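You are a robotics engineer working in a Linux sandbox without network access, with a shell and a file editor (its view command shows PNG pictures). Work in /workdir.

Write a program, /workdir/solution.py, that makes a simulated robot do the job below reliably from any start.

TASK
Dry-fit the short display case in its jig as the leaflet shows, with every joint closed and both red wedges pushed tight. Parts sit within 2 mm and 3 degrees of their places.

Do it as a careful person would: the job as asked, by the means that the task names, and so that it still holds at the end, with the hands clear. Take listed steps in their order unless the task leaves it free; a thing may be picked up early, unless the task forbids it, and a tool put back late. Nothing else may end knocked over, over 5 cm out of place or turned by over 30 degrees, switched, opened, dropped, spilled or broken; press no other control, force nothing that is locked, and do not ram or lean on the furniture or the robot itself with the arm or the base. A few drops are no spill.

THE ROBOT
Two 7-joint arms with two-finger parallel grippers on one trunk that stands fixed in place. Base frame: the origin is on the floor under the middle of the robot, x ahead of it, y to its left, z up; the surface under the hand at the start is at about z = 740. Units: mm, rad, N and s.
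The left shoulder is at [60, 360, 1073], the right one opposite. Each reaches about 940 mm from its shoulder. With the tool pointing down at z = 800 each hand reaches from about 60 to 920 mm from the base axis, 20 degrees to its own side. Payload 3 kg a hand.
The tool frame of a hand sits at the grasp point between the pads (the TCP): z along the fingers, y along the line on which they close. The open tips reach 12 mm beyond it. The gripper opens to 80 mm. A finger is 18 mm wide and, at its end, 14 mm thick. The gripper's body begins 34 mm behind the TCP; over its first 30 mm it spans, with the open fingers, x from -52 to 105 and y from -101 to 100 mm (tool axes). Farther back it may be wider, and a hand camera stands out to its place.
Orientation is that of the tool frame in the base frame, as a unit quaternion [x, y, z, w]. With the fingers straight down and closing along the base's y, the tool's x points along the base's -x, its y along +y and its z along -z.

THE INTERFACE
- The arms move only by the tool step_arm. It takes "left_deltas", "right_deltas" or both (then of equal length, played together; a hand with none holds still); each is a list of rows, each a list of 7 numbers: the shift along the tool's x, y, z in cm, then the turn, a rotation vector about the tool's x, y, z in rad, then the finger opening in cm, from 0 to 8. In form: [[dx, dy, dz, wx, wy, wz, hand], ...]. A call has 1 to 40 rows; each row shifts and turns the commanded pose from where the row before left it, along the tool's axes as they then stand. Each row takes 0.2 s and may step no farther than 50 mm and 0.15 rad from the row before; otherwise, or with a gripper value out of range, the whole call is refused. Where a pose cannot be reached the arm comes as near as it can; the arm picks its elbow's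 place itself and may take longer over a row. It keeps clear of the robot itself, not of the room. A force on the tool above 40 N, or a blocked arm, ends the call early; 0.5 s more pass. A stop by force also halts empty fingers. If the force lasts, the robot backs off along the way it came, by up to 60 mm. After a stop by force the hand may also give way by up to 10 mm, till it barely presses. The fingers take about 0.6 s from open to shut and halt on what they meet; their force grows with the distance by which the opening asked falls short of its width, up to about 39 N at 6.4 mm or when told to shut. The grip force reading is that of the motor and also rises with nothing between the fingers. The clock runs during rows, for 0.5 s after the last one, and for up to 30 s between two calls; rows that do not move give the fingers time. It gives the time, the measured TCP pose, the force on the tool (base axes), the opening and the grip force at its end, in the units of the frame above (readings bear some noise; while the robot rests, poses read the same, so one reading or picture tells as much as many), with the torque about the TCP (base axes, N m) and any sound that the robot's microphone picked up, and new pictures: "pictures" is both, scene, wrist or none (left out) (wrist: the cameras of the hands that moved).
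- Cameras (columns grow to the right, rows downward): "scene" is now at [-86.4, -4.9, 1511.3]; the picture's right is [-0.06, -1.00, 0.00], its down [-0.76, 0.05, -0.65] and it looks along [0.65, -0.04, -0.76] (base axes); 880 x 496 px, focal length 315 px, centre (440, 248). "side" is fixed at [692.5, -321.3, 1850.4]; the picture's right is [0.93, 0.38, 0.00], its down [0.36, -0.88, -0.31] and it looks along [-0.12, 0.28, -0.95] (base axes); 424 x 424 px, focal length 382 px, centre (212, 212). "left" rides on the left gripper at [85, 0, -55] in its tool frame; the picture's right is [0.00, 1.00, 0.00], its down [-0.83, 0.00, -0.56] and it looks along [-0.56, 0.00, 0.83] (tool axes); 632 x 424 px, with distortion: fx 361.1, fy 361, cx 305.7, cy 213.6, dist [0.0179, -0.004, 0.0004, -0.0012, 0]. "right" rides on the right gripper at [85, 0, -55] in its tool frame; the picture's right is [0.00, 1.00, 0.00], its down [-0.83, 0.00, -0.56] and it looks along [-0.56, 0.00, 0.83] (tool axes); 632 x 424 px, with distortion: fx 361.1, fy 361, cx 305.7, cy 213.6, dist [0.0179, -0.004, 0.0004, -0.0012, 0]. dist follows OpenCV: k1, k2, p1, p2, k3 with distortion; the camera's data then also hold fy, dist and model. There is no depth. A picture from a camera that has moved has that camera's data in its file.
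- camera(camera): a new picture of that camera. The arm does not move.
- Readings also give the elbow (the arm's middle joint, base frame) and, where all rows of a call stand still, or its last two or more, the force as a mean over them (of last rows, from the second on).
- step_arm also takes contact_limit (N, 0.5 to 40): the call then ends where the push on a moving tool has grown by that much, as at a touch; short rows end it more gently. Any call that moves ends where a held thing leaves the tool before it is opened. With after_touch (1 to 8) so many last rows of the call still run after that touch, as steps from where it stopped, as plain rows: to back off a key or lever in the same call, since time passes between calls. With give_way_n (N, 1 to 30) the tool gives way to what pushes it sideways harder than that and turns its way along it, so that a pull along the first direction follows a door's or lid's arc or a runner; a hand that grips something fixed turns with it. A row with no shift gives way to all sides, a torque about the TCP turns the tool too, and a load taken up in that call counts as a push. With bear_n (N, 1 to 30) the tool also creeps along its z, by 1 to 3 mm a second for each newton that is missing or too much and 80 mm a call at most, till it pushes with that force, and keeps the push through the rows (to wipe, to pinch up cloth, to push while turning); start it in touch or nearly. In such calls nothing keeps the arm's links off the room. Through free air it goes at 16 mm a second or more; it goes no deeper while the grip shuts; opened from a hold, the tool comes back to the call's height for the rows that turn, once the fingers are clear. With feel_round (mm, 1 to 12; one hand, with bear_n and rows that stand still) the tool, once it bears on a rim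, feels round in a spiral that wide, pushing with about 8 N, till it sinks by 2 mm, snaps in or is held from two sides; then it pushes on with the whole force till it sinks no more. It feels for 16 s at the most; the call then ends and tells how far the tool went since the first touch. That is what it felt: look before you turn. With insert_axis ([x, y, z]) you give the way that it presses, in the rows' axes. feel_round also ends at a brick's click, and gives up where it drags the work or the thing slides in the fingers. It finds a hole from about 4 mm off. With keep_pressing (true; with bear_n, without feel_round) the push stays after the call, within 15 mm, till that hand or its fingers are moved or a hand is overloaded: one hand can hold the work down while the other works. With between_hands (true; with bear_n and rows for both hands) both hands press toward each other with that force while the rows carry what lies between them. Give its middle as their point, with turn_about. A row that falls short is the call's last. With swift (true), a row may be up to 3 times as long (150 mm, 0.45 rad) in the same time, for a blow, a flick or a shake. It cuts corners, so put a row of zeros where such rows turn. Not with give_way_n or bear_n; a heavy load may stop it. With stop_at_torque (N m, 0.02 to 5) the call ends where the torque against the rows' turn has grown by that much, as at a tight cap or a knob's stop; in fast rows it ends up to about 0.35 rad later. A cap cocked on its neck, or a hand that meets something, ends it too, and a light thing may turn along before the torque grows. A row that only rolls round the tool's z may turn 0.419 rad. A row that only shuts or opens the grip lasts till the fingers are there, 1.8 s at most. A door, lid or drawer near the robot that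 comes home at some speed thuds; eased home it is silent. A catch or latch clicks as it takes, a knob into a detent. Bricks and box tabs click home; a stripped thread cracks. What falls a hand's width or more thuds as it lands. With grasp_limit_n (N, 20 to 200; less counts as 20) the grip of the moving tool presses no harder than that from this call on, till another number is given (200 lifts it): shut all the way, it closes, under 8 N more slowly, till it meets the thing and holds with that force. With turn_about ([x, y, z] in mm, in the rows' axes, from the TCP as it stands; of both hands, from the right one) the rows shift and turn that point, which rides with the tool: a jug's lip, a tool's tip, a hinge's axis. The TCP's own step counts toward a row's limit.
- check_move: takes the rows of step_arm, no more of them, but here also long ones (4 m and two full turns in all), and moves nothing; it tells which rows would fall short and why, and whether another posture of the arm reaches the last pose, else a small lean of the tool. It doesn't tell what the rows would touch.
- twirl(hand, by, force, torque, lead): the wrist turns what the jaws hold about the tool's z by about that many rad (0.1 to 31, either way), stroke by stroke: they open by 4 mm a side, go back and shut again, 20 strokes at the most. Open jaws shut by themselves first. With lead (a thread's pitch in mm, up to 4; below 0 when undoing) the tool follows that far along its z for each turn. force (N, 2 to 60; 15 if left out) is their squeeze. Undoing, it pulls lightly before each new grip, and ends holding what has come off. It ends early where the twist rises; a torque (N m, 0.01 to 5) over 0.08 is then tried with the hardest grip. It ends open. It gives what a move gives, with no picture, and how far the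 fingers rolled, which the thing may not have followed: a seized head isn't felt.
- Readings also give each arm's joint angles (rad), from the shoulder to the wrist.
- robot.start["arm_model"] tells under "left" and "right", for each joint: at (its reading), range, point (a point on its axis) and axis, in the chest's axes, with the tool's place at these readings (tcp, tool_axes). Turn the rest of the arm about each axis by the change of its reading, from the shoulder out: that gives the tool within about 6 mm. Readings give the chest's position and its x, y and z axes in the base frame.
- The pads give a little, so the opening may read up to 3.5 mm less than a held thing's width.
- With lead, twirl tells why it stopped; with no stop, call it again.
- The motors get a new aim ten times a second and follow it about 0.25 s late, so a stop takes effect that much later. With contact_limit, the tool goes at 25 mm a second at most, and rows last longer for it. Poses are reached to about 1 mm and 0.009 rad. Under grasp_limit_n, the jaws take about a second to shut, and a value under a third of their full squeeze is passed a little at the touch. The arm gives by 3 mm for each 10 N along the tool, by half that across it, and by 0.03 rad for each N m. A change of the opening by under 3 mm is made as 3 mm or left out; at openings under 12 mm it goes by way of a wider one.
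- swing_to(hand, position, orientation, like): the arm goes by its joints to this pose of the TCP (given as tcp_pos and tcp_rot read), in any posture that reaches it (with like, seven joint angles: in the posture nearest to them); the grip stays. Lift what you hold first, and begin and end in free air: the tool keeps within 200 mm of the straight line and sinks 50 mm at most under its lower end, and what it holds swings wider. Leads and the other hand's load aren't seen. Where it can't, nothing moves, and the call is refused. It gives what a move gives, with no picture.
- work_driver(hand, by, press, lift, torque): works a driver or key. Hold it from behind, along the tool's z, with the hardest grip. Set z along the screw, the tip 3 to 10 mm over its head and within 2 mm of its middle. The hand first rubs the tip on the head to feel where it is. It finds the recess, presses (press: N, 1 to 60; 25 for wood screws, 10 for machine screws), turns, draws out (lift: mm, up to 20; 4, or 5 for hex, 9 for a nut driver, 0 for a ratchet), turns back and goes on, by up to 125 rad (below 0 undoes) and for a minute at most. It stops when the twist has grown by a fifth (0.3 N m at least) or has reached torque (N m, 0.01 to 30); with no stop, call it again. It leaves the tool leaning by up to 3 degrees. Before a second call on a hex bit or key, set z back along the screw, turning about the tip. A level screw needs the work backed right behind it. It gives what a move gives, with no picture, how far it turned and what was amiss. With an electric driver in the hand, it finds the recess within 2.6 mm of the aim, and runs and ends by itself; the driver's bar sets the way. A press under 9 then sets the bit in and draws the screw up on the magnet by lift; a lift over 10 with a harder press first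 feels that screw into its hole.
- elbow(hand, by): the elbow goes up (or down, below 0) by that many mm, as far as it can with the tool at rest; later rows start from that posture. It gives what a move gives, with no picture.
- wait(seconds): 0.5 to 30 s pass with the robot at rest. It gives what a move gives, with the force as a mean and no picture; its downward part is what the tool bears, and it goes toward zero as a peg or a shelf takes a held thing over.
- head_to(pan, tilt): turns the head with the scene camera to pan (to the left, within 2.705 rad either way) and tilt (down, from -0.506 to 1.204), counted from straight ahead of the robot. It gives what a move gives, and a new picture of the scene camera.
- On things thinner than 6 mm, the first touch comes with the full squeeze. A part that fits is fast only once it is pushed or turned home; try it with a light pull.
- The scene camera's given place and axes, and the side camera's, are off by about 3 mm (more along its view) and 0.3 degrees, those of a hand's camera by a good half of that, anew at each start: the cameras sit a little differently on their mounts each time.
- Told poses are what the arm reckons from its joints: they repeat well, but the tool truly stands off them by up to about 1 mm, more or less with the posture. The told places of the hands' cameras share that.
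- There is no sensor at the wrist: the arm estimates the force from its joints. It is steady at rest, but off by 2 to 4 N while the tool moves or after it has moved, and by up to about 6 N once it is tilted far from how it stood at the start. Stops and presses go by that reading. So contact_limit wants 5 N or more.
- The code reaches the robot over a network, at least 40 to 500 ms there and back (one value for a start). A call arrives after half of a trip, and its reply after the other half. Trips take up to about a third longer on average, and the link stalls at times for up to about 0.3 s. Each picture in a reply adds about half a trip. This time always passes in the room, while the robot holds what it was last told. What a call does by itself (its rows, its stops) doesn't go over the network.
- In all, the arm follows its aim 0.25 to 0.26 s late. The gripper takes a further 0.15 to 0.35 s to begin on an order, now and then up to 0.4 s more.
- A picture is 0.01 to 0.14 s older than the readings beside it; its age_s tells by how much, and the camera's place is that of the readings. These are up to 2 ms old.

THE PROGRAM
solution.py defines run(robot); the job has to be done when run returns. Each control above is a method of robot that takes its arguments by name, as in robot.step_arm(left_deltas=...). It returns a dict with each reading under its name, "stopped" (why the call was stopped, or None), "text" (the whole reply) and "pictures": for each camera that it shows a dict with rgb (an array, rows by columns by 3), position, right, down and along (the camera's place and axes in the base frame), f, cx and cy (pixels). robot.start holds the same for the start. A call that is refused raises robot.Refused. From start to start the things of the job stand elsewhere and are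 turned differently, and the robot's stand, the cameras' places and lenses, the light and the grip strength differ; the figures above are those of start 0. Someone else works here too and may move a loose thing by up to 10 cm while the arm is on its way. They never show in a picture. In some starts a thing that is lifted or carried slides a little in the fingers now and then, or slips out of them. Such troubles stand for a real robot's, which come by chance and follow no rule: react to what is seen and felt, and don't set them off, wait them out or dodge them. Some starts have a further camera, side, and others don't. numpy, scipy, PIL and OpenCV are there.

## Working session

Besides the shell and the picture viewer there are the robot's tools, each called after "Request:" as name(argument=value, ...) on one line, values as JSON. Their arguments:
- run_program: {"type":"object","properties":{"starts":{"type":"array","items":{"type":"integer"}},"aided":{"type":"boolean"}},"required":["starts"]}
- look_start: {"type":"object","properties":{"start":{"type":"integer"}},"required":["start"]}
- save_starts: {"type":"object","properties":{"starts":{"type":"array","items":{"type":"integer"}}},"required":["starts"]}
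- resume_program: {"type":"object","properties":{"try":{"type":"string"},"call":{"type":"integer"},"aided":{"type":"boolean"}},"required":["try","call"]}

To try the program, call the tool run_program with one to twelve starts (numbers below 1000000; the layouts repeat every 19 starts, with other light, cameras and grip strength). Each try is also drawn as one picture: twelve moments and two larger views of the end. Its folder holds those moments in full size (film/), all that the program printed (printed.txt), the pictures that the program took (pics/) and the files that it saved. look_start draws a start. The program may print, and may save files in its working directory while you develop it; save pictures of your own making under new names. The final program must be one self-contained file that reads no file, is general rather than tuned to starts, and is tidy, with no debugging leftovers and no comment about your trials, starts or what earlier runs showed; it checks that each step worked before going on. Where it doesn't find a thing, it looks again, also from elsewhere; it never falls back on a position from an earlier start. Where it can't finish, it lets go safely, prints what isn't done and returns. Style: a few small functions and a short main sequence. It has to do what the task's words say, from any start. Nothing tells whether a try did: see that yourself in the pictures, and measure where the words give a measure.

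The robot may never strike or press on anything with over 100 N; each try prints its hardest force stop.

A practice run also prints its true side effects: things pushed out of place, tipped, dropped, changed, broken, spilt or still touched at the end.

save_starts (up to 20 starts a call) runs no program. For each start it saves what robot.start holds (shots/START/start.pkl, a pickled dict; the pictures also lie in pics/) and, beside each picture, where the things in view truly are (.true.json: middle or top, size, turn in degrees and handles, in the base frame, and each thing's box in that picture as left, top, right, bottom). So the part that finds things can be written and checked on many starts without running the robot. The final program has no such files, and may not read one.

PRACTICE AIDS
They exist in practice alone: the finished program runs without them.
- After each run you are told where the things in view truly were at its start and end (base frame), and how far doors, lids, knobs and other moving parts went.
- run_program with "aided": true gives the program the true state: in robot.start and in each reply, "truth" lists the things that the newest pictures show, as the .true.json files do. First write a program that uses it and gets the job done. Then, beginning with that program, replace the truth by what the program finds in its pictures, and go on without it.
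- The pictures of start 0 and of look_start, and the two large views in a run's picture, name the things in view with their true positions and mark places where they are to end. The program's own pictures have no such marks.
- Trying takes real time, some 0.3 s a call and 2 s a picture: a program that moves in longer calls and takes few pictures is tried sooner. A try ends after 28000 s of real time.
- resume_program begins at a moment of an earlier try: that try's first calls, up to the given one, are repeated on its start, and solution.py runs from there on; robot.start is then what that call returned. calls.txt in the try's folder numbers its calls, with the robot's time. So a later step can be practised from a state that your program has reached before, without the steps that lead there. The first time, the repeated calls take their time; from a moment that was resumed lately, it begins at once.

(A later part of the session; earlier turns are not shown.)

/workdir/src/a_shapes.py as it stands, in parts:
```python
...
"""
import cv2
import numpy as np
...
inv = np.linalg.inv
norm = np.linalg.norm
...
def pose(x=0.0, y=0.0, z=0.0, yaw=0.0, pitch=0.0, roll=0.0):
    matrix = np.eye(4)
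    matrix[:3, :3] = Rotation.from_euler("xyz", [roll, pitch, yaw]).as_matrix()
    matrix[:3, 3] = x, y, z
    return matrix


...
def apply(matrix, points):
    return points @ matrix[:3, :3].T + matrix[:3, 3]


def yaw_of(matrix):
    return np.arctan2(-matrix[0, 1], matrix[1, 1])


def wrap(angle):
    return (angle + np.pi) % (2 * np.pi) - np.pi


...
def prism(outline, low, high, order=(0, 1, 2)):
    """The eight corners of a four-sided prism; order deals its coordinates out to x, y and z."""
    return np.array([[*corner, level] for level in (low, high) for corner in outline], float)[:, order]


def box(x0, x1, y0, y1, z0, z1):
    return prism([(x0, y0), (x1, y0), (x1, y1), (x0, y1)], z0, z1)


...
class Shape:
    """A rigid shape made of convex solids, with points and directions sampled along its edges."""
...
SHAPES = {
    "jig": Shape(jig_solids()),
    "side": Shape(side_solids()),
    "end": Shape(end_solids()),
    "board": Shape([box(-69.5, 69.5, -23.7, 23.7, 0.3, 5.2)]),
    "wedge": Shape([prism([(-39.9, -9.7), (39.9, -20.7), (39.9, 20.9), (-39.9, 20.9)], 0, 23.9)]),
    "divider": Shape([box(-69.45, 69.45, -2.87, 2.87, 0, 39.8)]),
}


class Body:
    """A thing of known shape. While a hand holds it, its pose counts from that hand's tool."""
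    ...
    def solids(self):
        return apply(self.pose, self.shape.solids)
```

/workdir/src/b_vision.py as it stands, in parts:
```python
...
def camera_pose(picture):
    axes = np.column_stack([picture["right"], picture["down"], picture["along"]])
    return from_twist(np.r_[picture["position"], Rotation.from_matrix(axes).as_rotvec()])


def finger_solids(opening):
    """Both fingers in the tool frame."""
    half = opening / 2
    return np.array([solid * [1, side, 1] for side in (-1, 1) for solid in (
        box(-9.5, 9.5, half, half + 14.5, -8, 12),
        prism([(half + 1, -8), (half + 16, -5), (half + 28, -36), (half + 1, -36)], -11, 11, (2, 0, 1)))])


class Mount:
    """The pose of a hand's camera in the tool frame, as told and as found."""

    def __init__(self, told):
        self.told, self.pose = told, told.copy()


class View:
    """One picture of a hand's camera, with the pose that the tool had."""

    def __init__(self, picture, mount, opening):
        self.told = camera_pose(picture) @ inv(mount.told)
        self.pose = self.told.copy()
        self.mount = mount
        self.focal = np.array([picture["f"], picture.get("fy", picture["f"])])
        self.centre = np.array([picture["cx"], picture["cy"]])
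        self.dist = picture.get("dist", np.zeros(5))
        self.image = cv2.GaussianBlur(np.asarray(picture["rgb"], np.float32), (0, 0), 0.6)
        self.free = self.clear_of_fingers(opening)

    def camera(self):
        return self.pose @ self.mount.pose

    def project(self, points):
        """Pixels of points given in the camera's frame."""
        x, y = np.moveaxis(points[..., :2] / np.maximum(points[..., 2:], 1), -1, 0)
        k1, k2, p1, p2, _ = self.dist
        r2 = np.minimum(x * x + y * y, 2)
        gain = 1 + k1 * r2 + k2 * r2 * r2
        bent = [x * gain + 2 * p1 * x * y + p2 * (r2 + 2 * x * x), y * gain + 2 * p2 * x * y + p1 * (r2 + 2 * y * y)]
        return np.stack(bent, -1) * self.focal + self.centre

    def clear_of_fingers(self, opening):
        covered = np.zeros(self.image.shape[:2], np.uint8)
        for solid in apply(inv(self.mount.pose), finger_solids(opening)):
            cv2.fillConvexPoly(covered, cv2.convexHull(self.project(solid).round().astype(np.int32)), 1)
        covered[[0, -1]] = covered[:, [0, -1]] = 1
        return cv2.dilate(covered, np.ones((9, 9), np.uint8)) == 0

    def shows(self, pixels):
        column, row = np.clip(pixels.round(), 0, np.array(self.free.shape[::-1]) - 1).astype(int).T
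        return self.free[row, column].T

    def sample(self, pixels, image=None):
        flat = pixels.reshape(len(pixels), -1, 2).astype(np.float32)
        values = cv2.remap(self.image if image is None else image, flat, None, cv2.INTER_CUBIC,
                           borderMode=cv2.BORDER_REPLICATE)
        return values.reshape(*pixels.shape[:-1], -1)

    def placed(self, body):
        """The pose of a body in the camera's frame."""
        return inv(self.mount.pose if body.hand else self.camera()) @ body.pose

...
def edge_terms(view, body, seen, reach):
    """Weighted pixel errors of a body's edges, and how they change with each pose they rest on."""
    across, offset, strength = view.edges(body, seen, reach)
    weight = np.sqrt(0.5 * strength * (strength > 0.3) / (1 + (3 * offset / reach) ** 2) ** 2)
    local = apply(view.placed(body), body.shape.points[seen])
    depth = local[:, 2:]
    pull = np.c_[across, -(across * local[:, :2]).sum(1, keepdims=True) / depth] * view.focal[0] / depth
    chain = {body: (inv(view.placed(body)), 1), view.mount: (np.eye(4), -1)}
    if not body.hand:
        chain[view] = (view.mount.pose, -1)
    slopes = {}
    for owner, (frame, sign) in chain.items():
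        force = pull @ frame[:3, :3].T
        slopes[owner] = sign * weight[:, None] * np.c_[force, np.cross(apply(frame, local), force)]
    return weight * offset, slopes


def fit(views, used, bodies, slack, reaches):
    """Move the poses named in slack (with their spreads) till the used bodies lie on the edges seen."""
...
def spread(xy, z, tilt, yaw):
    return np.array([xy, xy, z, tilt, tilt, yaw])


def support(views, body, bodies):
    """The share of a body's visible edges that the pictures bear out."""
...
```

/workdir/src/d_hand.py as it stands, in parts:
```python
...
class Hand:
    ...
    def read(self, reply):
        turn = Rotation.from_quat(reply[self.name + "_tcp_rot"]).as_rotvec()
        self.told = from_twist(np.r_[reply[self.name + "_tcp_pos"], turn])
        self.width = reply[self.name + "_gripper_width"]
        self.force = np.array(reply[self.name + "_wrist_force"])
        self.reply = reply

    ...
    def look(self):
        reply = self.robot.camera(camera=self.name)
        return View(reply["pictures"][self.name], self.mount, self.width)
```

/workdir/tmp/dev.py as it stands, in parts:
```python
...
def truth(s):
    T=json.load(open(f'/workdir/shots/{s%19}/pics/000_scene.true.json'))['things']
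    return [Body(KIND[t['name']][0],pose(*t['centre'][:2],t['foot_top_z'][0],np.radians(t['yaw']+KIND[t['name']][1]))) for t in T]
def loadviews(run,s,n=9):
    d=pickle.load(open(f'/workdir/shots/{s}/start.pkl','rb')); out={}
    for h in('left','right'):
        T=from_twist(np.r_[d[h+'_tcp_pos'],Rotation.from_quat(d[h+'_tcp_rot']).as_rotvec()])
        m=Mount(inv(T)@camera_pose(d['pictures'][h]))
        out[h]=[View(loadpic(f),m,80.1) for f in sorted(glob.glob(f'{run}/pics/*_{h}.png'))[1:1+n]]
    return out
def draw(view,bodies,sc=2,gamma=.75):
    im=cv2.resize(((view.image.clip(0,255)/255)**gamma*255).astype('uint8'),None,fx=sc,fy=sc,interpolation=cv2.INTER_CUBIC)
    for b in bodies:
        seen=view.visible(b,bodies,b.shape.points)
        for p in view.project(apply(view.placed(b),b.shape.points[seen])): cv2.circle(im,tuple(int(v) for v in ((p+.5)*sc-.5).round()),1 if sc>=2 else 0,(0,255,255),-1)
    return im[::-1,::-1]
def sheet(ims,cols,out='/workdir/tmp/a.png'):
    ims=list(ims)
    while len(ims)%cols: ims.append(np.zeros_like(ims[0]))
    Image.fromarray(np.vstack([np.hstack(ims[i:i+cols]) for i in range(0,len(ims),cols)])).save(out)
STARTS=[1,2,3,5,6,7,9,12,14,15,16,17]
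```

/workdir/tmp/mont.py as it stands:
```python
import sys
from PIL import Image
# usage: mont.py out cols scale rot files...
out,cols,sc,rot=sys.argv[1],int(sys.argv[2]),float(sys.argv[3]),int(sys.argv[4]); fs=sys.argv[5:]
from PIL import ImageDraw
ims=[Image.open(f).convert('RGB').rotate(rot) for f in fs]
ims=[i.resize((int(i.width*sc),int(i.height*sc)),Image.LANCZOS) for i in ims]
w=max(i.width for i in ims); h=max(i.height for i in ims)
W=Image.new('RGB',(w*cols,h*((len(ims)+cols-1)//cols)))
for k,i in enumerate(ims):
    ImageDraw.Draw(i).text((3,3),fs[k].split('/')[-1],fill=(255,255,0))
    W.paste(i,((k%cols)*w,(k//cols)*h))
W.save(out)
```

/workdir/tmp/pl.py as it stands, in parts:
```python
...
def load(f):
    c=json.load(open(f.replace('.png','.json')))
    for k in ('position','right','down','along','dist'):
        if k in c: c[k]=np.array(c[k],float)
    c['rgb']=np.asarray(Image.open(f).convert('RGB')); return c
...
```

View /workdir/tmp/a.png

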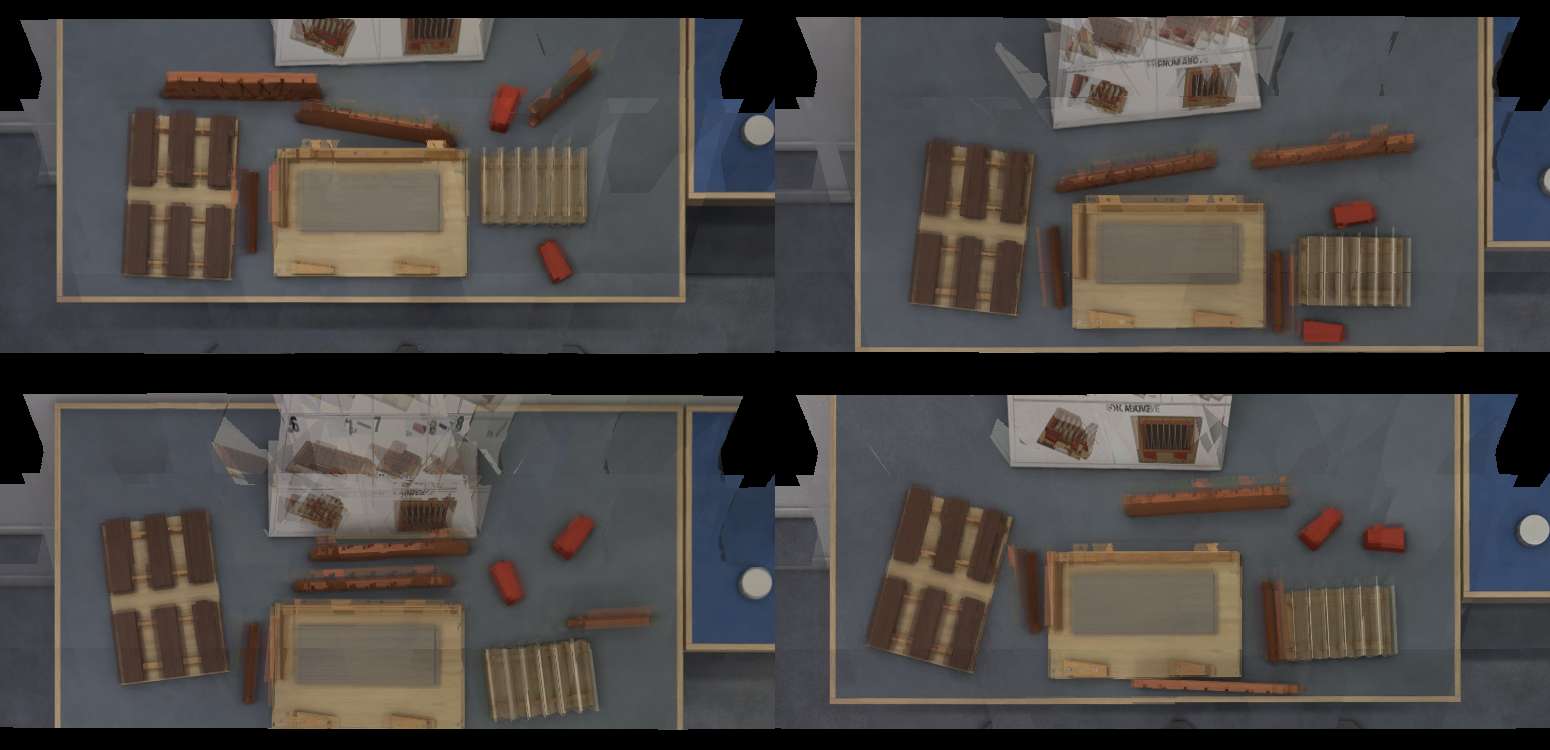

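```bash
cd /workdir; cat > src/c_find.py <<'E'

# ---------------------------------------------------------------- finding things

TABLE = 740.0
CELL = 2.0
# The tint of each thing's top (red over green, green over blue, brightness), the leeway in each,
# the height of that top over the table, and the height of the top over the thing's own origin.
CHERRY = (0.47, 0.38, 0.13), (0.13, 0.15, 0.45)
LOOKS = {
    "jig": ((0.16, 0.42, 0.45), (0.13, 0.17, 0.6), 12, 0),
    "side": (*CHERRY, 52, 52),
    "end": (*CHERRY, 52, 52),
    "board": ((0.30, 0.19, -0.37), (0.13, 0.14, 0.45), 21.2, 5.2),
    "wedge": ((0.96, 0.29, -0.26), (0.3, 0.25, 0.6), 24, 24),
    "divider": ((0.09, 0.17, 0.65), (0.13, 0.17, 0.3), 49, 39.8),
}


def tint(colours, grey):
    red, green, blue = np.moveaxis(np.log(colours.clip(2) / grey), -1, 0)
    return np.stack([red - green, green - blue, (red + green + blue) / 3], -1)


def grid(middle, half, level):
    xs, ys = (np.arange(-h, h + 1, CELL) + m for m, h in zip(middle, np.broadcast_to(half, 2)))
    return np.stack([*np.meshgrid(xs, ys, indexing="ij"), np.full((len(xs), len(ys)), level)], -1)


def likeness(views, places, wanted, leeway):
    """For places on a level plane: how well they have the wanted tint in the views, and if any shows them."""
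    total, count = np.zeros((2, *places.shape[:2]), np.float32)
    for view in views:
        local = apply(inv(view.camera()), places)
        pixels = view.project(local)
        weight = view.shows(pixels) * (100 / norm(local, axis=-1)) ** 3
        error = norm((tint(view.sample(pixels), view.mount.grey) - wanted) / leeway, axis=-1)
        total += weight / (1 + error ** 4)
        count += weight
    return total / np.maximum(count, 1e-9), count > 0


def template(kind, yaw):
    """Weights that sum to one over a thing's top and to minus one over a rim round it."""
    shape = SHAPES[kind]
    half = CELL * np.ceil((norm(np.maximum(-shape.low, shape.high)[:2]) + 14) / CELL)
    places = apply(pose(yaw=-yaw), grid((0, 0), half, 0))[..., :2]

    def outside(low, high):
        return np.maximum(low[:2] - places, places - high[:2]).max(-1)

    gap = outside(shape.low, shape.high)
    top, rim = gap < 0, (gap > 2) & (gap < 12)
    if kind == "jig":
        pad = outside(shape.solids[3].min(0), shape.solids[3].max(0)) < 0
        top, rim = top & ~pad, rim | pad
    return (top / top.sum() - rim / rim.sum()).astype(np.float32)


def candidates(views, kind, middle, half, level):
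    """Poses at which the top of such a thing seems to lie at this level, the likeliest first."""
    wanted, leeway, _, height = LOOKS[kind]
    places = grid(middle, half, level)
    like, _ = likeness(views, places, wanted, leeway)
    yaws = np.radians(np.arange(-90, 90, 3))
    scores = np.array([cv2.filter2D(like, -1, template(kind, yaw), borderType=cv2.BORDER_CONSTANT) for yaw in yaws])
    best = scores.max(0)
    peaks = np.argwhere((best >= cv2.dilate(best, np.ones((15, 15)))) & (best > 0.2))
    for row, column in sorted(peaks, key=lambda peak: -best[tuple(peak)]):
        yield pose(*places[row, column, :2], level - height, yaws[scores[:, row, column].argmax()])
E
cat > tmp/t1.py <<'E'
exec(open('/workdir/tmp/dev.py').read())
import itertools
for s in STARTS:
    V=loadviews(f'runs/006_start{s}',s,6)
    for h in V: V[h][0].mount.grey=np.median(np.concatenate([v.image[v.free][::7] for v in V[h]]),0)
    views=V['left']+V['right']; T=truth(s); t=time.time()
    print('start',s)
    for kind,n in (('jig',1),('side',2),('end',2),('wedge',2),('board',6),('divider',7)):
        c=list(itertools.islice(candidates(views,kind,(650,100),(350,750),TABLE+LOOKS[kind][2]),30))
        res=[]
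        for b in T:
            if b.kind==kind:
                d=[norm(p[:2,3]-b.pose[:2,3]) for p in c]; i=int(np.argmin(d))
                res.append(f'#{i}:{d[i]:.0f}/{np.degrees(wrap(2*(yaw_of(c[i])-yaw_of(b.pose)))/2):.0f}')
        print('  ',kind,len(c),*res, (c[0][:2,3],round(np.degrees(yaw_of(c[0])))) if kind=='jig' else '')
    print(round(time.time()-t,1))
E
python tmp/t1.py
```

```text
start 1
   jig 2 (array([542.,  62.]), 0)
   side 13 #0:3/0 #1:4/0 
   end 14 #1:2/1 #0:4/-1 
   wedge 2 #0:2/-3 #1:4/-7 
   board 23 #2:2/1 #5:1/1 #1:1/1 #0:2/1 #4:1/1 #3:1/1 
   divider 30 #2:4/1 #3:3/1 #1:3/1 #5:3/1 
40.1
start 2
   jig 1 (array([640.,  60.]), 0)
   side 13 #1:2/-1 #0:4/-2 
   end 13 #1:2/1 #0:3/0 
   wedge 2 #0:7/-1 #1:11/-6 
   board 21 #3:2/-1 #5:2/-1 #4:2/-1 #0:2/-1 #1:2/-1 #2:2/-1 
   divider 30 #4:3/1 #2:2/1 #0:4/1 #5:3/1 
36.6
start 3
   jig 2 (array([542., 108.]), 0)
   side 15 #0:2/1 #1:3/0 
   end 15 #0:3/-0 #1:2/1 
   wedge 2 #1:2/-1 #0:2/-9 
   board 23 #1:1/1 #4:1/-2 #5:3/-2 #0:3/-2 #3:3/1 #2:2/1 
   divider 30 #7:5/-1 #2:3/-1 #0:2/-1 #3:3/-1 
37.8
start 5
   jig 1 (array([592.,  60.]), 0)
   side 10 #0:2/-1 #1:4/-1 
   end 15 #1:2/-1 #0:3/-1 
   wedge 2 #1:7/-6 #0:7/-5 
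   board 25 #4:3/1 #5:4/1 #0:3/1 #2:2/1 #3:2/1 #1:3/1 
   divider 30 #5:1/-1 #2:3/-1 #1:1/-1 #4:2/-1 
38.8
start 6
   jig 4 (array([540., 110.]), 0)
   side 8 #0:2/1 #1:2/1 
   end 13 #0:4/-1 #1:2/1 
   wedge 2 #0:4/-3 #1:2/-1 
   board 24 #2:4/0 #5:4/0 #1:4/0 #0:5/0 #3:5/0 #4:4/0 
   divider 30 #4:3/-1 #3:4/-1 #0:1/-1 #2:1/-1 
38.0
start 7
   jig 2 (array([490., 114.]), 0)
   side 16 #1:6/0 #0:6/0 
   end 13 #1:4/-1 #0:6/-0 
   wedge 2 #1:10/-8 #0:9/-7 
   board 18 #1:4/-1 #5:4/-1 #4:3/-1 #0:3/-1 #2:2/-1 #3:1/-1 
   divider 24 #6:5/-1 #5:8/-1 #2:6/-1 #4:6/-1 
38.6
start 9
   jig 1 (array([642.,  10.]), 0)
   side 16 #0:3/0 #1:4/-1 
   end 12 #0:4/1 #1:4/1 
   wedge 2 #0:4/0 #1:5/-1 
   board 24 #0:1/1 #3:2/1 #1:3/1 #2:2/1 #4:3/1 #5:2/1 
   divider 28 #11:2/-1 #6:2/-1 #5:3/-1 #4:3/-1 
40.0
start 12
   jig 2 (array([644., 108.]), 0)
   side 9 #0:0/0 #1:2/1 
   end 14 #0:3/1 #1:2/-2 
   wedge 2 #0:1/-4 #1:3/-1 
   board 21 #3:3/0 #5:3/0 #4:3/0 #0:3/0 #2:3/0 #1:3/0 
   divider 27 #6:1/0 #3:1/0 #1:1/0 #4:1/0 
41.6
start 14
   jig 1 (array([594.,  62.]), 0)
   side 15 #1:2/0 #0:1/0 
   end 16 #0:1/-2 #1:1/1 
   wedge 2 #1:3/-4 #0:1/2 
   board 29 #0:1/-1 #3:2/-1 #1:1/-1 #2:1/-1 #5:2/-1 #4:2/-1 
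   divider 30 #6:4/0 #3:1/0 #4:3/0 #2:1/0 
40.7
start 15
   jig 1 (array([592., 110.]), 0)
   side 13 #0:1/-1 #1:4/0 
   end 13 #0:3/-1 #1:1/1 
   wedge 2 #1:5/-4 #0:1/0 
   board 26 #1:3/0 #2:3/0 #4:3/0 #0:2/0 #3:2/0 #5:2/0 
   divider 30 #3:2/0 #6:2/0 #5:2/0 #4:2/0 
39.6
start 16
   jig 3 (array([542., 160.]), 0)
   side 9 #0:2/1 #1:2/1 
   end 14 #0:0/1 #1:1/-1 
   wedge 2 #1:4/0 #0:4/-1 
   board 22 #2:2/0 #5:1/0 #4:1/0 #0:1/0 #1:2/0 #3:2/0 
   divider 30 #3:2/0 #5:2/0 #1:1/0 #4:3/0 
39.2
start 17
   jig 1 (array([644.,   8.]), 0)
   side 10 #1:8/-1 #0:4/1 
   end 14 #8:5/-1 #0:1/-1 
   wedge 2 #1:4/1 #0:3/-1 
   board 23 #4:3/1 #5:4/1 #1:4/1 #2:5/1 #3:6/1 #0:5/1 
   divider 30 #6:3/-1 #5:2/-1 #2:2/-1 #4:3/-1 
40.1
```

```bash
cd /workdir; python - <<'E'
import pickle,numpy as np
np.set_printoptions(precision=3,suppress=True,linewidth=170)
for s in (0,7):
    d=pickle.load(open(f'shots/{s}/start.pkl','rb'))
    for h in('left','right'):
        m=d['arm_model'][h]
        if s==0 and h=='left':
            for k in m: print(k,np.array(m[k]))
        P=np.array(m['point']);A=np.array(m['axis'])
        print(h,d['chest position'],np.linalg.norm(np.diff(np.vstack([P,m['tcp']]),axis=0),axis=1))
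E
python tmp/mont.py tmp/a.png 2 1.0 0 runs/006_start7/pics/000_side.png runs/006_start7/pics/000_scene.png 2>&1 | tail -1; ls shots/*/pics/000_side.png | wc -l; python - <<'E'
from PIL import Image
import glob
fs=sorted(glob.glob('/workdir/runs/006_start7/pics/*_left.png'))
ims=[Image.open(f).convert('RGB').rotate(180) for f in (fs[5],fs[6])]
W=Image.new('RGB',(1264,424)); [W.paste(i,(632*k,0)) for k,i in enumerate(ims)]; W.save('/workdir/tmp/a.png')
E
```

```text
at [ 0.233  0.225  0.076  1.738 -0.018  1.179  0.314]
range [[-2.862  2.862]
 [-1.728  1.728]
 [-2.862  2.862]
 [ 0.105  3.037]
 [-2.862  2.862]
 [-0.576  3.124]
 [-3.648  2.077]]
point [[ 60.  360.    0. ]
 [ 60.  360.    0. ]
 [128.6 343.7 308. ]
 [205.2 319.1 289.7]
 [573.2 201.2 219.4]
 [573.2 201.2 219.4]
 [656.9 174.  112.4]]
axis [[ 0.     0.    -1.   ]
 [ 0.231  0.973  0.   ]
 [-0.217  0.051 -0.975]
 [ 0.302  0.953 -0.017]
 [-0.879  0.286  0.382]
 [ 0.309  0.951  0.   ]
 [-0.    -0.     1.   ]]
slides [False False False False False False False]
tcp [656.9 174.   12.4]
tool_axes [[-1.  0. -0.]
 [ 0.  1.  0.]
 [ 0.  0. -1.]]
left [0.1, 0.0, 1073.1] [  0.    315.968  82.508 392.768   0.    138.544 100.   ]
right [0.1, 0.0, 1073.1] [  0.    316.008  82.514 392.814   0.    138.535 100.   ]
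left [0.1, 0.1, 1073.0] [  0.    316.     82.467 392.782   0.    138.575 100.   ]
right [0.1, 0.1, 1073.0] [  0.    316.034  82.452 392.753   0.    138.518 100.   ]
19
```

View /workdir/tmp/a.png

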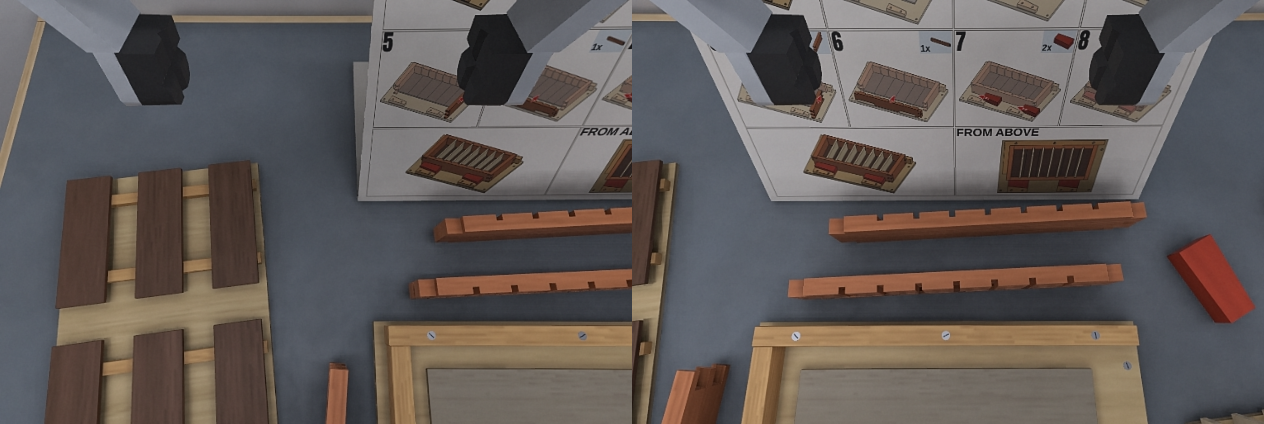

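```bash
cd /workdir; python - <<'E'
import re
s=open('src/b_vision.py').read()
a=s.index('class Mount'); b=s.index('    def placed')
s=s[:a]+'''class Mount:
    """The pose of a hand's camera in the tool frame, as told and as found, and how it renders grey."""

    def __init__(self, told):
        self.told, self.pose = told, told.copy()
        self.grey = None


class View:
    """One picture of a hand's camera, with the pose that the tool had."""

    def __init__(self, picture, mount, opening):
        self.told = camera_pose(picture) @ inv(mount.told)
        self.pose = self.told.copy()
        self.mount = mount
        self.lens = np.array([[picture["f"], 0, picture["cx"]], [0, picture.get("fy", picture["f"]), picture["cy"]],
                              [0, 0, 1]])
        rgb = np.asarray(picture["rgb"], np.float32)
        source = cv2.initUndistortRectifyMap(self.lens, np.array(picture.get("dist", [0.0] * 5)), None, self.lens,
                                             rgb.shape[1::-1], cv2.CV_32FC1)
        self.image = cv2.remap(cv2.GaussianBlur(rgb, (0, 0), 0.6), *source, cv2.INTER_CUBIC)
        self.free = self.clear_of_fingers(opening)

    def camera(self):
        return self.pose @ self.mount.pose

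    def project(self, points):
        """Pixels of points given in the camera's frame."""
        return points[..., :2] / np.maximum(points[..., 2:], 1) * self.lens.diagonal()[:2] + self.lens[:2, 2]

    def clear_of_fingers(self, opening):
        covered = (self.image.max(-1) <= 0).astype(np.uint8)
        for solid in apply(inv(self.mount.pose), finger_solids(opening)):
            cv2.fillConvexPoly(covered, cv2.convexHull(self.project(solid).round().astype(np.int32)), 1)
        covered[[0, -1]] = covered[:, [0, -1]] = 1
        return cv2.dilate(covered, np.ones((9, 9), np.uint8)) == 0

    def shows(self, pixels):
        column, row = np.clip(pixels.round(), 0, np.array(self.free.shape[::-1]) - 1).astype(int).T
        return self.free[row, column]

    def sample(self, pixels):
        flat = pixels.reshape(len(pixels), -1, 2).astype(np.float32)
        values = cv2.remap(self.image, flat, None, cv2.INTER_CUBIC, borderMode=cv2.BORDER_REPLICATE)
        return values.reshape(*pixels.shape[:-1], 3)

'''+s[b:]
s=s.replace("view.focal[0] / depth","view.lens[0, 0] / depth")
open('src/b_vision.py','w').write(s)
s=open('src/a_shapes.py').read()
s=s.replace('''    "divider": Shape([box(-69.45, 69.45, -2.87, 2.87, 0, 39.8)]),
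''','''    "divider": Shape([box(-69.45, 69.45, -2.87, 2.87, 0, 39.8)]),
    "leaflet": Shape([prism([(-20, 0), (-18, 0), (187, 240), (185, 240)], -212, 212, (0, 2, 1))]),
''')
open('src/a_shapes.py','w').write(s)
E
cat > src/c_find.py <<'E'

# ---------------------------------------------------------------- finding things

TABLE = 740.0
CELL = 2.0

# tint: red over green, green over blue and brightness of the face looked for, against the table's grey
# level: that face's height over the table; top: its height over the thing's origin
Look = namedtuple("Look", "count tint leeway size level top")
LOOKS = {
    "jig": Look(1, (0.05, 0.10, 0.25), (0.12, 0.14, 0.6), (116, 282), 18, 6),
    "leaflet": Look(1, (0.02, 0.03, 0.65), (0.12, 0.14, 0.42), (40, 424), 0, 0),
    "side": Look(2, (0.47, 0.38, 0.13), (0.13, 0.15, 0.45), (320, 16), 52, 52),
    "end": Look(2, (0.47, 0.38, 0.13), (0.13, 0.15, 0.45), (160, 16), 52, 52),
    "board": Look(6, (0.30, 0.19, -0.37), (0.13, 0.14, 0.45), (139, 47), 21.2, 5.2),
    "wedge": Look(2, (0.96, 0.29, -0.26), (0.3, 0.25, 0.6), (80, 40), 24, 24),
    "divider": Look(7, (0.09, 0.17, 0.65), (0.13, 0.17, 0.3), (139, 6), 49, 39.8),
}


def likeness(views, look, corner, shape):
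    """A map of a level plane, rows along x and columns along y: how well it has the tint in the views."""
    total, count = np.zeros((2, *shape), np.float32)
    for view in views:
        red, green, blue = cv2.split(np.log(view.image.clip(2) / view.mount.grey))
        tint = cv2.merge([red - green, green - blue, (red + green + blue) / 3])
        error = (((tint - np.float32(look.tint)) / np.float32(look.leeway)) ** 2).sum(-1)
        warp = view.lens @ (inv(view.camera()) @ pose(*corner))[:3, [1, 0, 3]] * [CELL, CELL, 1]
        like, shown = (cv2.warpPerspective(np.float32(layer), warp, shape[::-1], flags=cv2.WARP_INVERSE_MAP | 1)
                       for layer in (1 / (1 + error ** 2), view.free))
        depth = np.add.outer(warp[2, 1] * np.arange(shape[0]), warp[2, 0] * np.arange(shape[1])) + warp[2, 2]
        weight = shown * (depth > 50) * (100 / depth.clip(50)) ** 3
        total += weight * like
        count += weight
    return total / np.maximum(count, 1e-9)


def template(size, yaw):
    """Weights that sum to one over a turned rectangle and to minus one over a rim round it."""
    half = np.ceil((norm(size) / 2 + 14) / CELL)
    x, y = np.mgrid[-half:half + 1, -half:half + 1] * CELL
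    gap = np.maximum(abs(x * np.cos(yaw) + y * np.sin(yaw)) - size[0] / 2,
                     abs(y * np.cos(yaw) - x * np.sin(yaw)) - size[1] / 2)
    top, rim = gap < 0, (gap > 2) & (gap < 12)
    return np.float32(top / top.sum() - rim / rim.sum())


def candidates(views, look, low, high):
    """Poses between two corners at which such a thing seems to stand, the likeliest first."""
    corner = np.r_[low, TABLE + look.level]
    like = likeness(views, look, corner, tuple(int(span / CELL) for span in np.subtract(high, low)))
    yaws = np.radians(np.arange(-90, 90, 3))
    scores = np.array([cv2.filter2D(like, -1, template(look.size, yaw), borderType=cv2.BORDER_CONSTANT)
                       for yaw in yaws])
    best = scores.max(0)
    peaks = np.argwhere((best >= cv2.dilate(best, np.ones((15, 15)))) & (best > 0.2))
    for row, column in sorted(peaks, key=lambda peak: -best[tuple(peak)])[:look.count + 12]:
        yield pose(*corner + [CELL * row, CELL * column, -look.top], yaws[scores[:, row, column].argmax()])
E
sed -i 's/^import cv2$/from collections import namedtuple\n\nimport cv2/' src/a_shapes.py
cat >> tmp/dev.py <<'E'
def survey_views(s,n=6):
    V=loadviews(f'/workdir/runs/006_start{s}',s,n)
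    for h in V: V[h][0].mount.grey=np.median(np.concatenate([v.image[v.free][::7] for v in V[h][:6]]),0)
    return V
def show(p): return f'({p[0,3]:.2f},{p[1,3]:.2f},{p[2,3]:.2f} yaw {np.degrees(yaw_of(p)):.2f} tilt {np.degrees(p[2,0]):.2f},{np.degrees(p[2,1]):.2f})'
E
cat > tmp/t2.py <<'E'
exec(open('/workdir/tmp/dev.py').read())
ims=[]
for s in STARTS:
    V=survey_views(s); views=V['left']+V['right']; t=time.time()
    c=list(candidates(views,LOOKS['jig'],(300,-650),(1050,850)))
    print(s,'jig',len(c),show(c[0]),round(time.time()-t,1))
    c=list(candidates(views,LOOKS['leaflet'],(300,-650),(1050,850)))
    res=[]
    for k,p in enumerate(c[:6]):
        b=Body('leaflet',p); fit(views,[b],[b],{b:spread(10,.3,.05,.05)},(8,6,4,3,2,2)); res.append((support(views,b,[b]),k,b))
    sup,k,b=max(res,key=lambda r:r[0]); print('   leaflet',k,round(sup,2),show(b.pose),[round(r[0],2) for r in res],round(time.time()-t,1))
    if len(ims)<4: ims.append(draw(V['left'][5],[b],1))
sheet(ims,2)
E
python tmp/t2.py
```

```text
1 jig 13 (540.00,62.00,752.00 yaw -0.00 tilt 0.00,0.00) 4.9
   leaflet 0 0.74 (830.88,88.36,740.49 yaw 5.86 tilt -7.90,0.39) [np.float64(0.74), np.float64(0.59), np.float64(0.61), np.float64(0.28), np.float64(0.25)] 11.1
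2 jig 10 (638.00,60.00,752.00 yaw -0.00 tilt 0.00,0.00) 4.0
   leaflet 4 0.38 (895.39,291.25,739.97 yaw 5.27 tilt -0.47,2.60) [np.float64(0.36), np.float64(0.29), np.float64(0.23), np.float64(0.38), np.float64(0.38), np.float64(0.37)] 8.9
3 jig 13 (540.00,108.00,752.00 yaw -0.00 tilt 0.00,0.00) 4.2
   leaflet 0 0.6 (841.66,116.36,740.32 yaw 0.47 tilt -7.77,-0.12) [np.float64(0.6), np.float64(0.52), np.float64(0.23), np.float64(0.22), np.float64(0.21)] 8.8
5 jig 13 (590.00,60.00,752.00 yaw -0.00 tilt 0.00,0.00) 3.5
   leaflet 2 0.74 (883.05,67.04,740.01 yaw 0.26 tilt 1.76,1.71) [np.float64(0.19), np.float64(0.14), np.float64(0.74), np.float64(0.42), np.float64(0.29)] 8.3
6 jig 13 (538.00,110.00,752.00 yaw -0.00 tilt 0.00,0.00) 4.7
   leaflet 0 0.41 (831.55,81.73,740.00 yaw 0.46 tilt -1.21,0.39) [np.float64(0.41), np.float64(0.32), np.float64(0.06), np.float64(0.19), np.float64(0.17)] 11.2
7 jig 13 (490.00,114.00,752.00 yaw -0.00 tilt 0.00,0.00) 5.3
   leaflet 4 0.72 (1003.06,594.00,740.00 yaw 0.01 tilt -0.14,-0.00) [np.float64(0.43), np.float64(0.41), np.float64(0.4), np.float64(0.25), np.float64(0.72), np.float64(0.48)] 11.0
9 jig 8 (638.00,8.00,752.00 yaw -0.00 tilt 0.00,0.00) 4.1
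   leaflet 0 0.86 (947.06,-6.29,740.02 yaw 1.43 tilt 0.87,-0.37) [np.float64(0.86), np.float64(0.62)] 8.6
12 jig 7 (640.00,108.00,752.00 yaw -0.00 tilt 0.00,0.00) 3.5
   leaflet 0 0.82 (943.82,91.19,740.00 yaw 2.65 tilt 1.54,1.77) [np.float64(0.82), np.float64(0.61), np.float64(0.34), np.float64(0.2), np.float64(0.18), np.float64(0.36)] 8.1
14 jig 13 (590.00,62.00,752.00 yaw -0.00 tilt 0.00,0.00) 3.7
   leaflet 2 0.63 (879.68,79.00,739.97 yaw -5.43 tilt 1.55,-1.02) [np.float64(0.38), np.float64(0.32), np.float64(0.63), np.float64(0.45)] 7.7
15 jig 12 (588.00,110.00,752.00 yaw -0.00 tilt 0.00,0.00) 3.5
   leaflet 2 0.79 (884.32,167.91,740.04 yaw -1.24 tilt 2.98,-0.25) [np.float64(0.26), np.float64(0.24), np.float64(0.79), np.float64(0.57), np.float64(0.06), np.float64(0.06)] 8.3
16 jig 13 (540.00,160.00,752.00 yaw -0.00 tilt 0.00,0.00) 4.5
   leaflet 0 0.61 (834.81,134.58,740.12 yaw 3.13 tilt -0.92,1.05) [np.float64(0.61), np.float64(0.44), np.float64(0.32), np.float64(0.4), np.float64(0.3), np.float64(0.14)] 11.7
17 jig 13 (640.00,8.00,752.00 yaw -0.00 tilt 0.00,0.00) 4.5
   leaflet 3 0.77 (901.47,9.90,739.95 yaw -2.90 tilt 3.27,1.59) [np.float64(0.29), np.float64(0.24), np.float64(0.23), np.float64(0.77), np.float64(0.62), np.float64(0.01)] 9.9
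```

View /workdir/tmp/a.png

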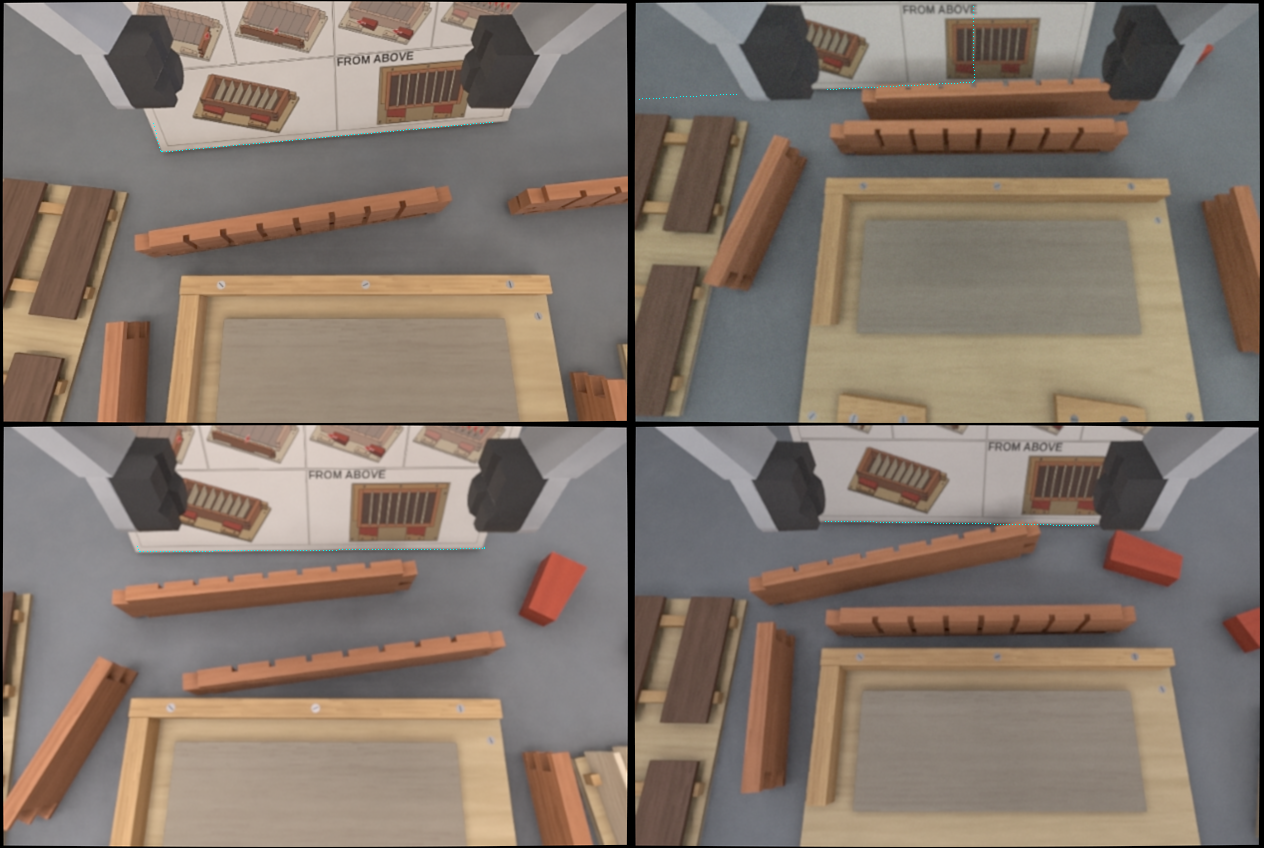

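```bash
cd /workdir; python - <<'E'
from PIL import Image
W=Image.new('RGB',(1500,1000))
for k,s in enumerate((2,9,12,7)):
    a=Image.open(f'shots/{s}/pics/000_scene.png').convert('RGB').crop((230,60,650,340)).resize((750,500),Image.LANCZOS)
    W.paste(a,((k%2)*750,(k//2)*500))
W.save('tmp/a.png')
E
```

```text
(no output)
```

View /workdir/tmp/a.png

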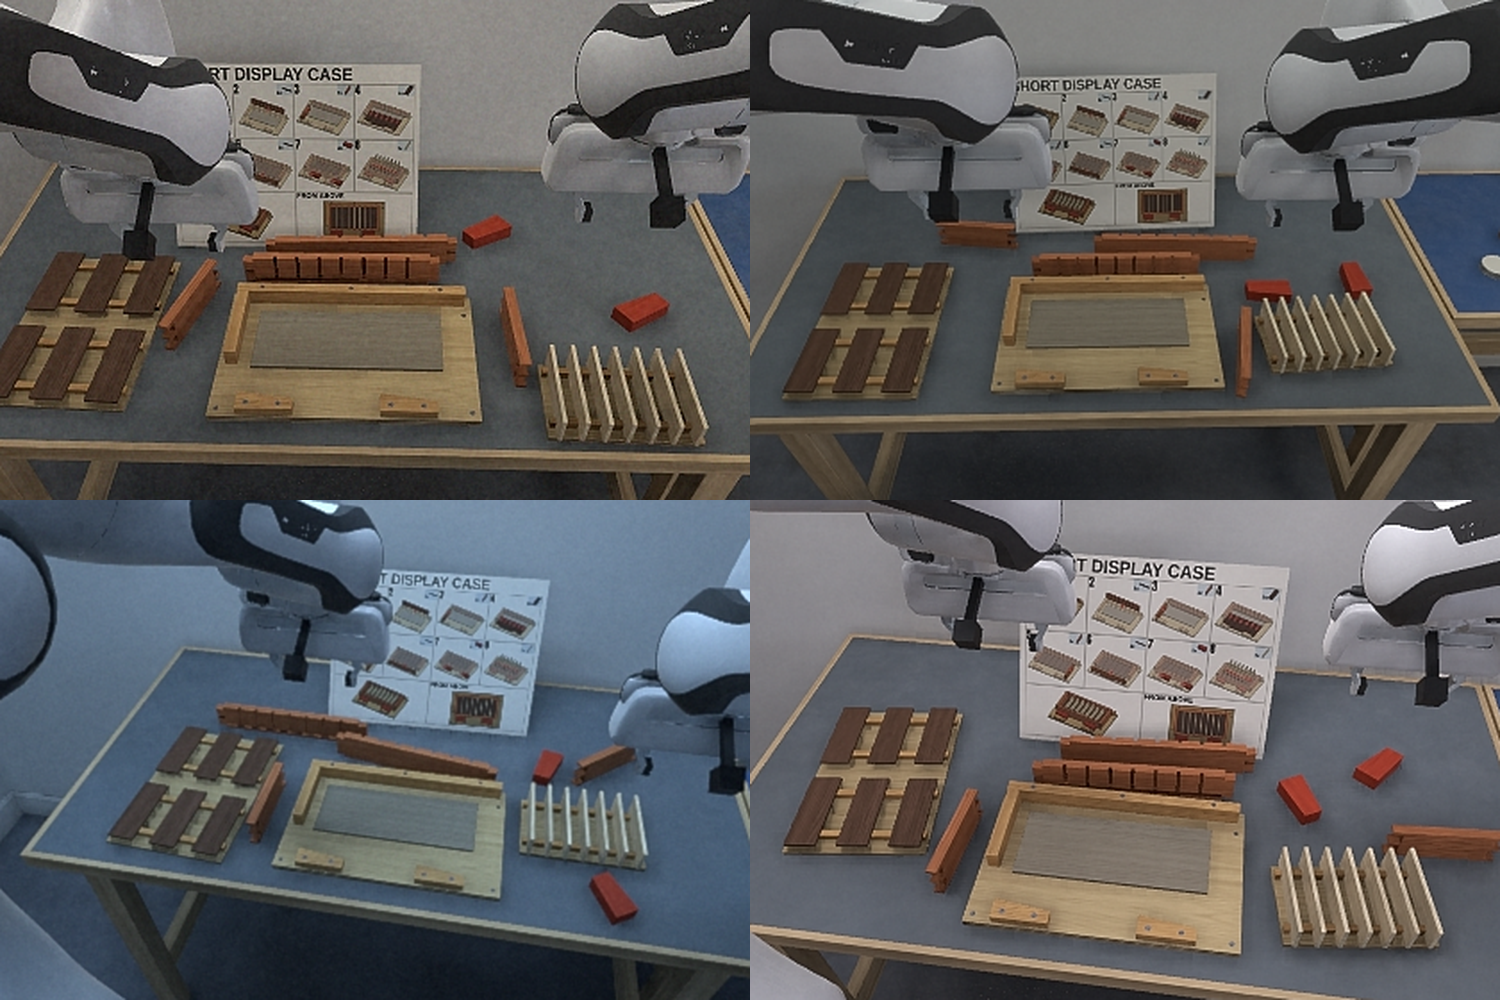

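```bash
cd /workdir; cat > tmp/t3.py <<'E'
exec(open('/workdir/tmp/dev.py').read())
for s,p in ((1,pose(830.9,88.4,740,.102,.138)),(3,pose(841.7,116.4,740,.008,.138))):
    V=survey_views(s); views=V['left']+V['right']
    for w in (205,210,215,220,225):
        SHAPES['leaflet']=Shape([prism([(-20, 0), (-19, 0), (186, 240), (185, 240)], -w, w, (0, 2, 1))])
        b=Body('leaflet',p.copy()); fit(views,[b],[b],{b:spread(10,2,.2,.05)},(12,10,8,6,4,3,2,2))
        print(s,w,round(support(views,b,[b]),2),show(b.pose),apply(b.pose,np.array([[-20.,0,0]])))
E
python tmp/t3.py
```

```text
1 205 0.74 (829.79,86.53,743.04 yaw 5.56 tilt -6.41,-0.08) [[810.01  84.61 745.28]]
1 210 0.79 (829.43,88.11,746.49 yaw 5.69 tilt 2.19,0.10) [[809.54  86.13 745.72]]
1 215 0.76 (829.03,88.05,741.00 yaw 5.71 tilt -13.11,0.14) [[809.66  86.1  745.57]]
1 220 0.75 (829.19,89.51,742.49 yaw 5.54 tilt -8.78,-0.11) [[809.52  87.61 745.55]]
1 225 0.7 (829.39,87.79,742.02 yaw 5.65 tilt -9.78,0.05) [[809.78  85.84 745.44]]
3 205 0.68 (839.49,117.10,745.15 yaw 0.97 tilt -2.17,0.30) [[819.51 116.76 745.91]]
3 210 0.73 (838.90,119.10,744.19 yaw 0.97 tilt -6.73,0.29) [[819.04 118.76 746.54]]
3 215 0.73 (837.74,116.85,740.46 yaw 1.28 tilt -18.35,0.67) [[818.8  116.35 746.87]]
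3 220 0.71 (838.57,114.06,742.02 yaw 0.96 tilt -13.01,0.28) [[819.1  113.71 746.57]]
3 225 0.66 (838.10,119.31,740.59 yaw 0.97 tilt -17.16,0.29) [[819.02 118.96 746.58]]
```

```bash
cd /workdir; cat > tmp/t3.py <<'E'
exec(open('/workdir/tmp/dev.py').read())
V=survey_views(7); views=V['left']+V['right']
best=[]
for w in (206,210,214):
  for back in (60,90,120,150,180,210):
    SHAPES['leaflet']=Shape([prism([(-20, 5), (-19, 5), (back-19, 245), (back-20, 245)], -w, w, (0, 2, 1))])
    b=Body('leaflet',pose(780,100,740,0)); fit(views,[b],[b],{b:spread(10,.5,.02,.05)},(16,12,10,8,6,4,3,2,2))
    best.append((support(views,b,[b]),w,back,b))
    print(w,back,round(best[-1][0],2),show(b.pose))
b=max(best,key=lambda r:r[0])[3]
sheet([draw(v,[b],1) for v in (V['left'][4],V['left'][5],V['right'][3],V['right'][4])],2)
E
python tmp/t3.py
```

```text
206 60 0.28 (777.58,96.51,740.06 yaw -0.45 tilt -0.86,-1.06)
206 90 0.3 (778.31,94.62,740.27 yaw -0.69 tilt 1.96,-1.79)
206 120 0.29 (778.12,94.38,740.17 yaw -0.59 tilt 0.19,-0.99)
206 150 0.28 (778.61,101.96,740.40 yaw -2.07 tilt 3.66,-2.22)
206 180 0.2 (778.98,101.33,740.18 yaw -1.17 tilt 1.08,-1.23)
206 210 0.2 (779.46,101.09,739.91 yaw -0.47 tilt -0.08,-0.48)
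210 60 0.23 (777.64,102.20,740.12 yaw -0.42 tilt -0.05,0.59)
210 90 0.29 (778.24,99.85,740.23 yaw -0.99 tilt 1.05,-1.55)
210 120 0.27 (777.67,100.01,740.04 yaw -1.23 tilt -0.47,-0.84)
210 150 0.28 (777.74,99.99,740.05 yaw -1.21 tilt 0.01,-0.38)
210 180 0.28 (777.62,99.82,740.13 yaw -1.29 tilt 0.14,-0.08)
210 210 0.26 (777.19,98.75,740.07 yaw -1.68 tilt 0.29,-0.38)
214 60 0.21 (778.94,100.37,739.88 yaw 0.22 tilt -0.75,0.03)
214 90 0.23 (777.14,100.93,739.86 yaw -0.04 tilt -2.05,0.87)
214 120 0.24 (777.47,101.16,740.25 yaw 0.16 tilt 0.76,1.23)
214 150 0.28 (778.05,98.24,739.94 yaw -0.06 tilt 0.17,0.98)
214 180 0.28 (777.58,97.59,740.08 yaw -0.61 tilt 0.77,0.97)
214 210 0.24 (777.44,100.41,740.13 yaw -1.48 tilt 0.48,-0.35)
```

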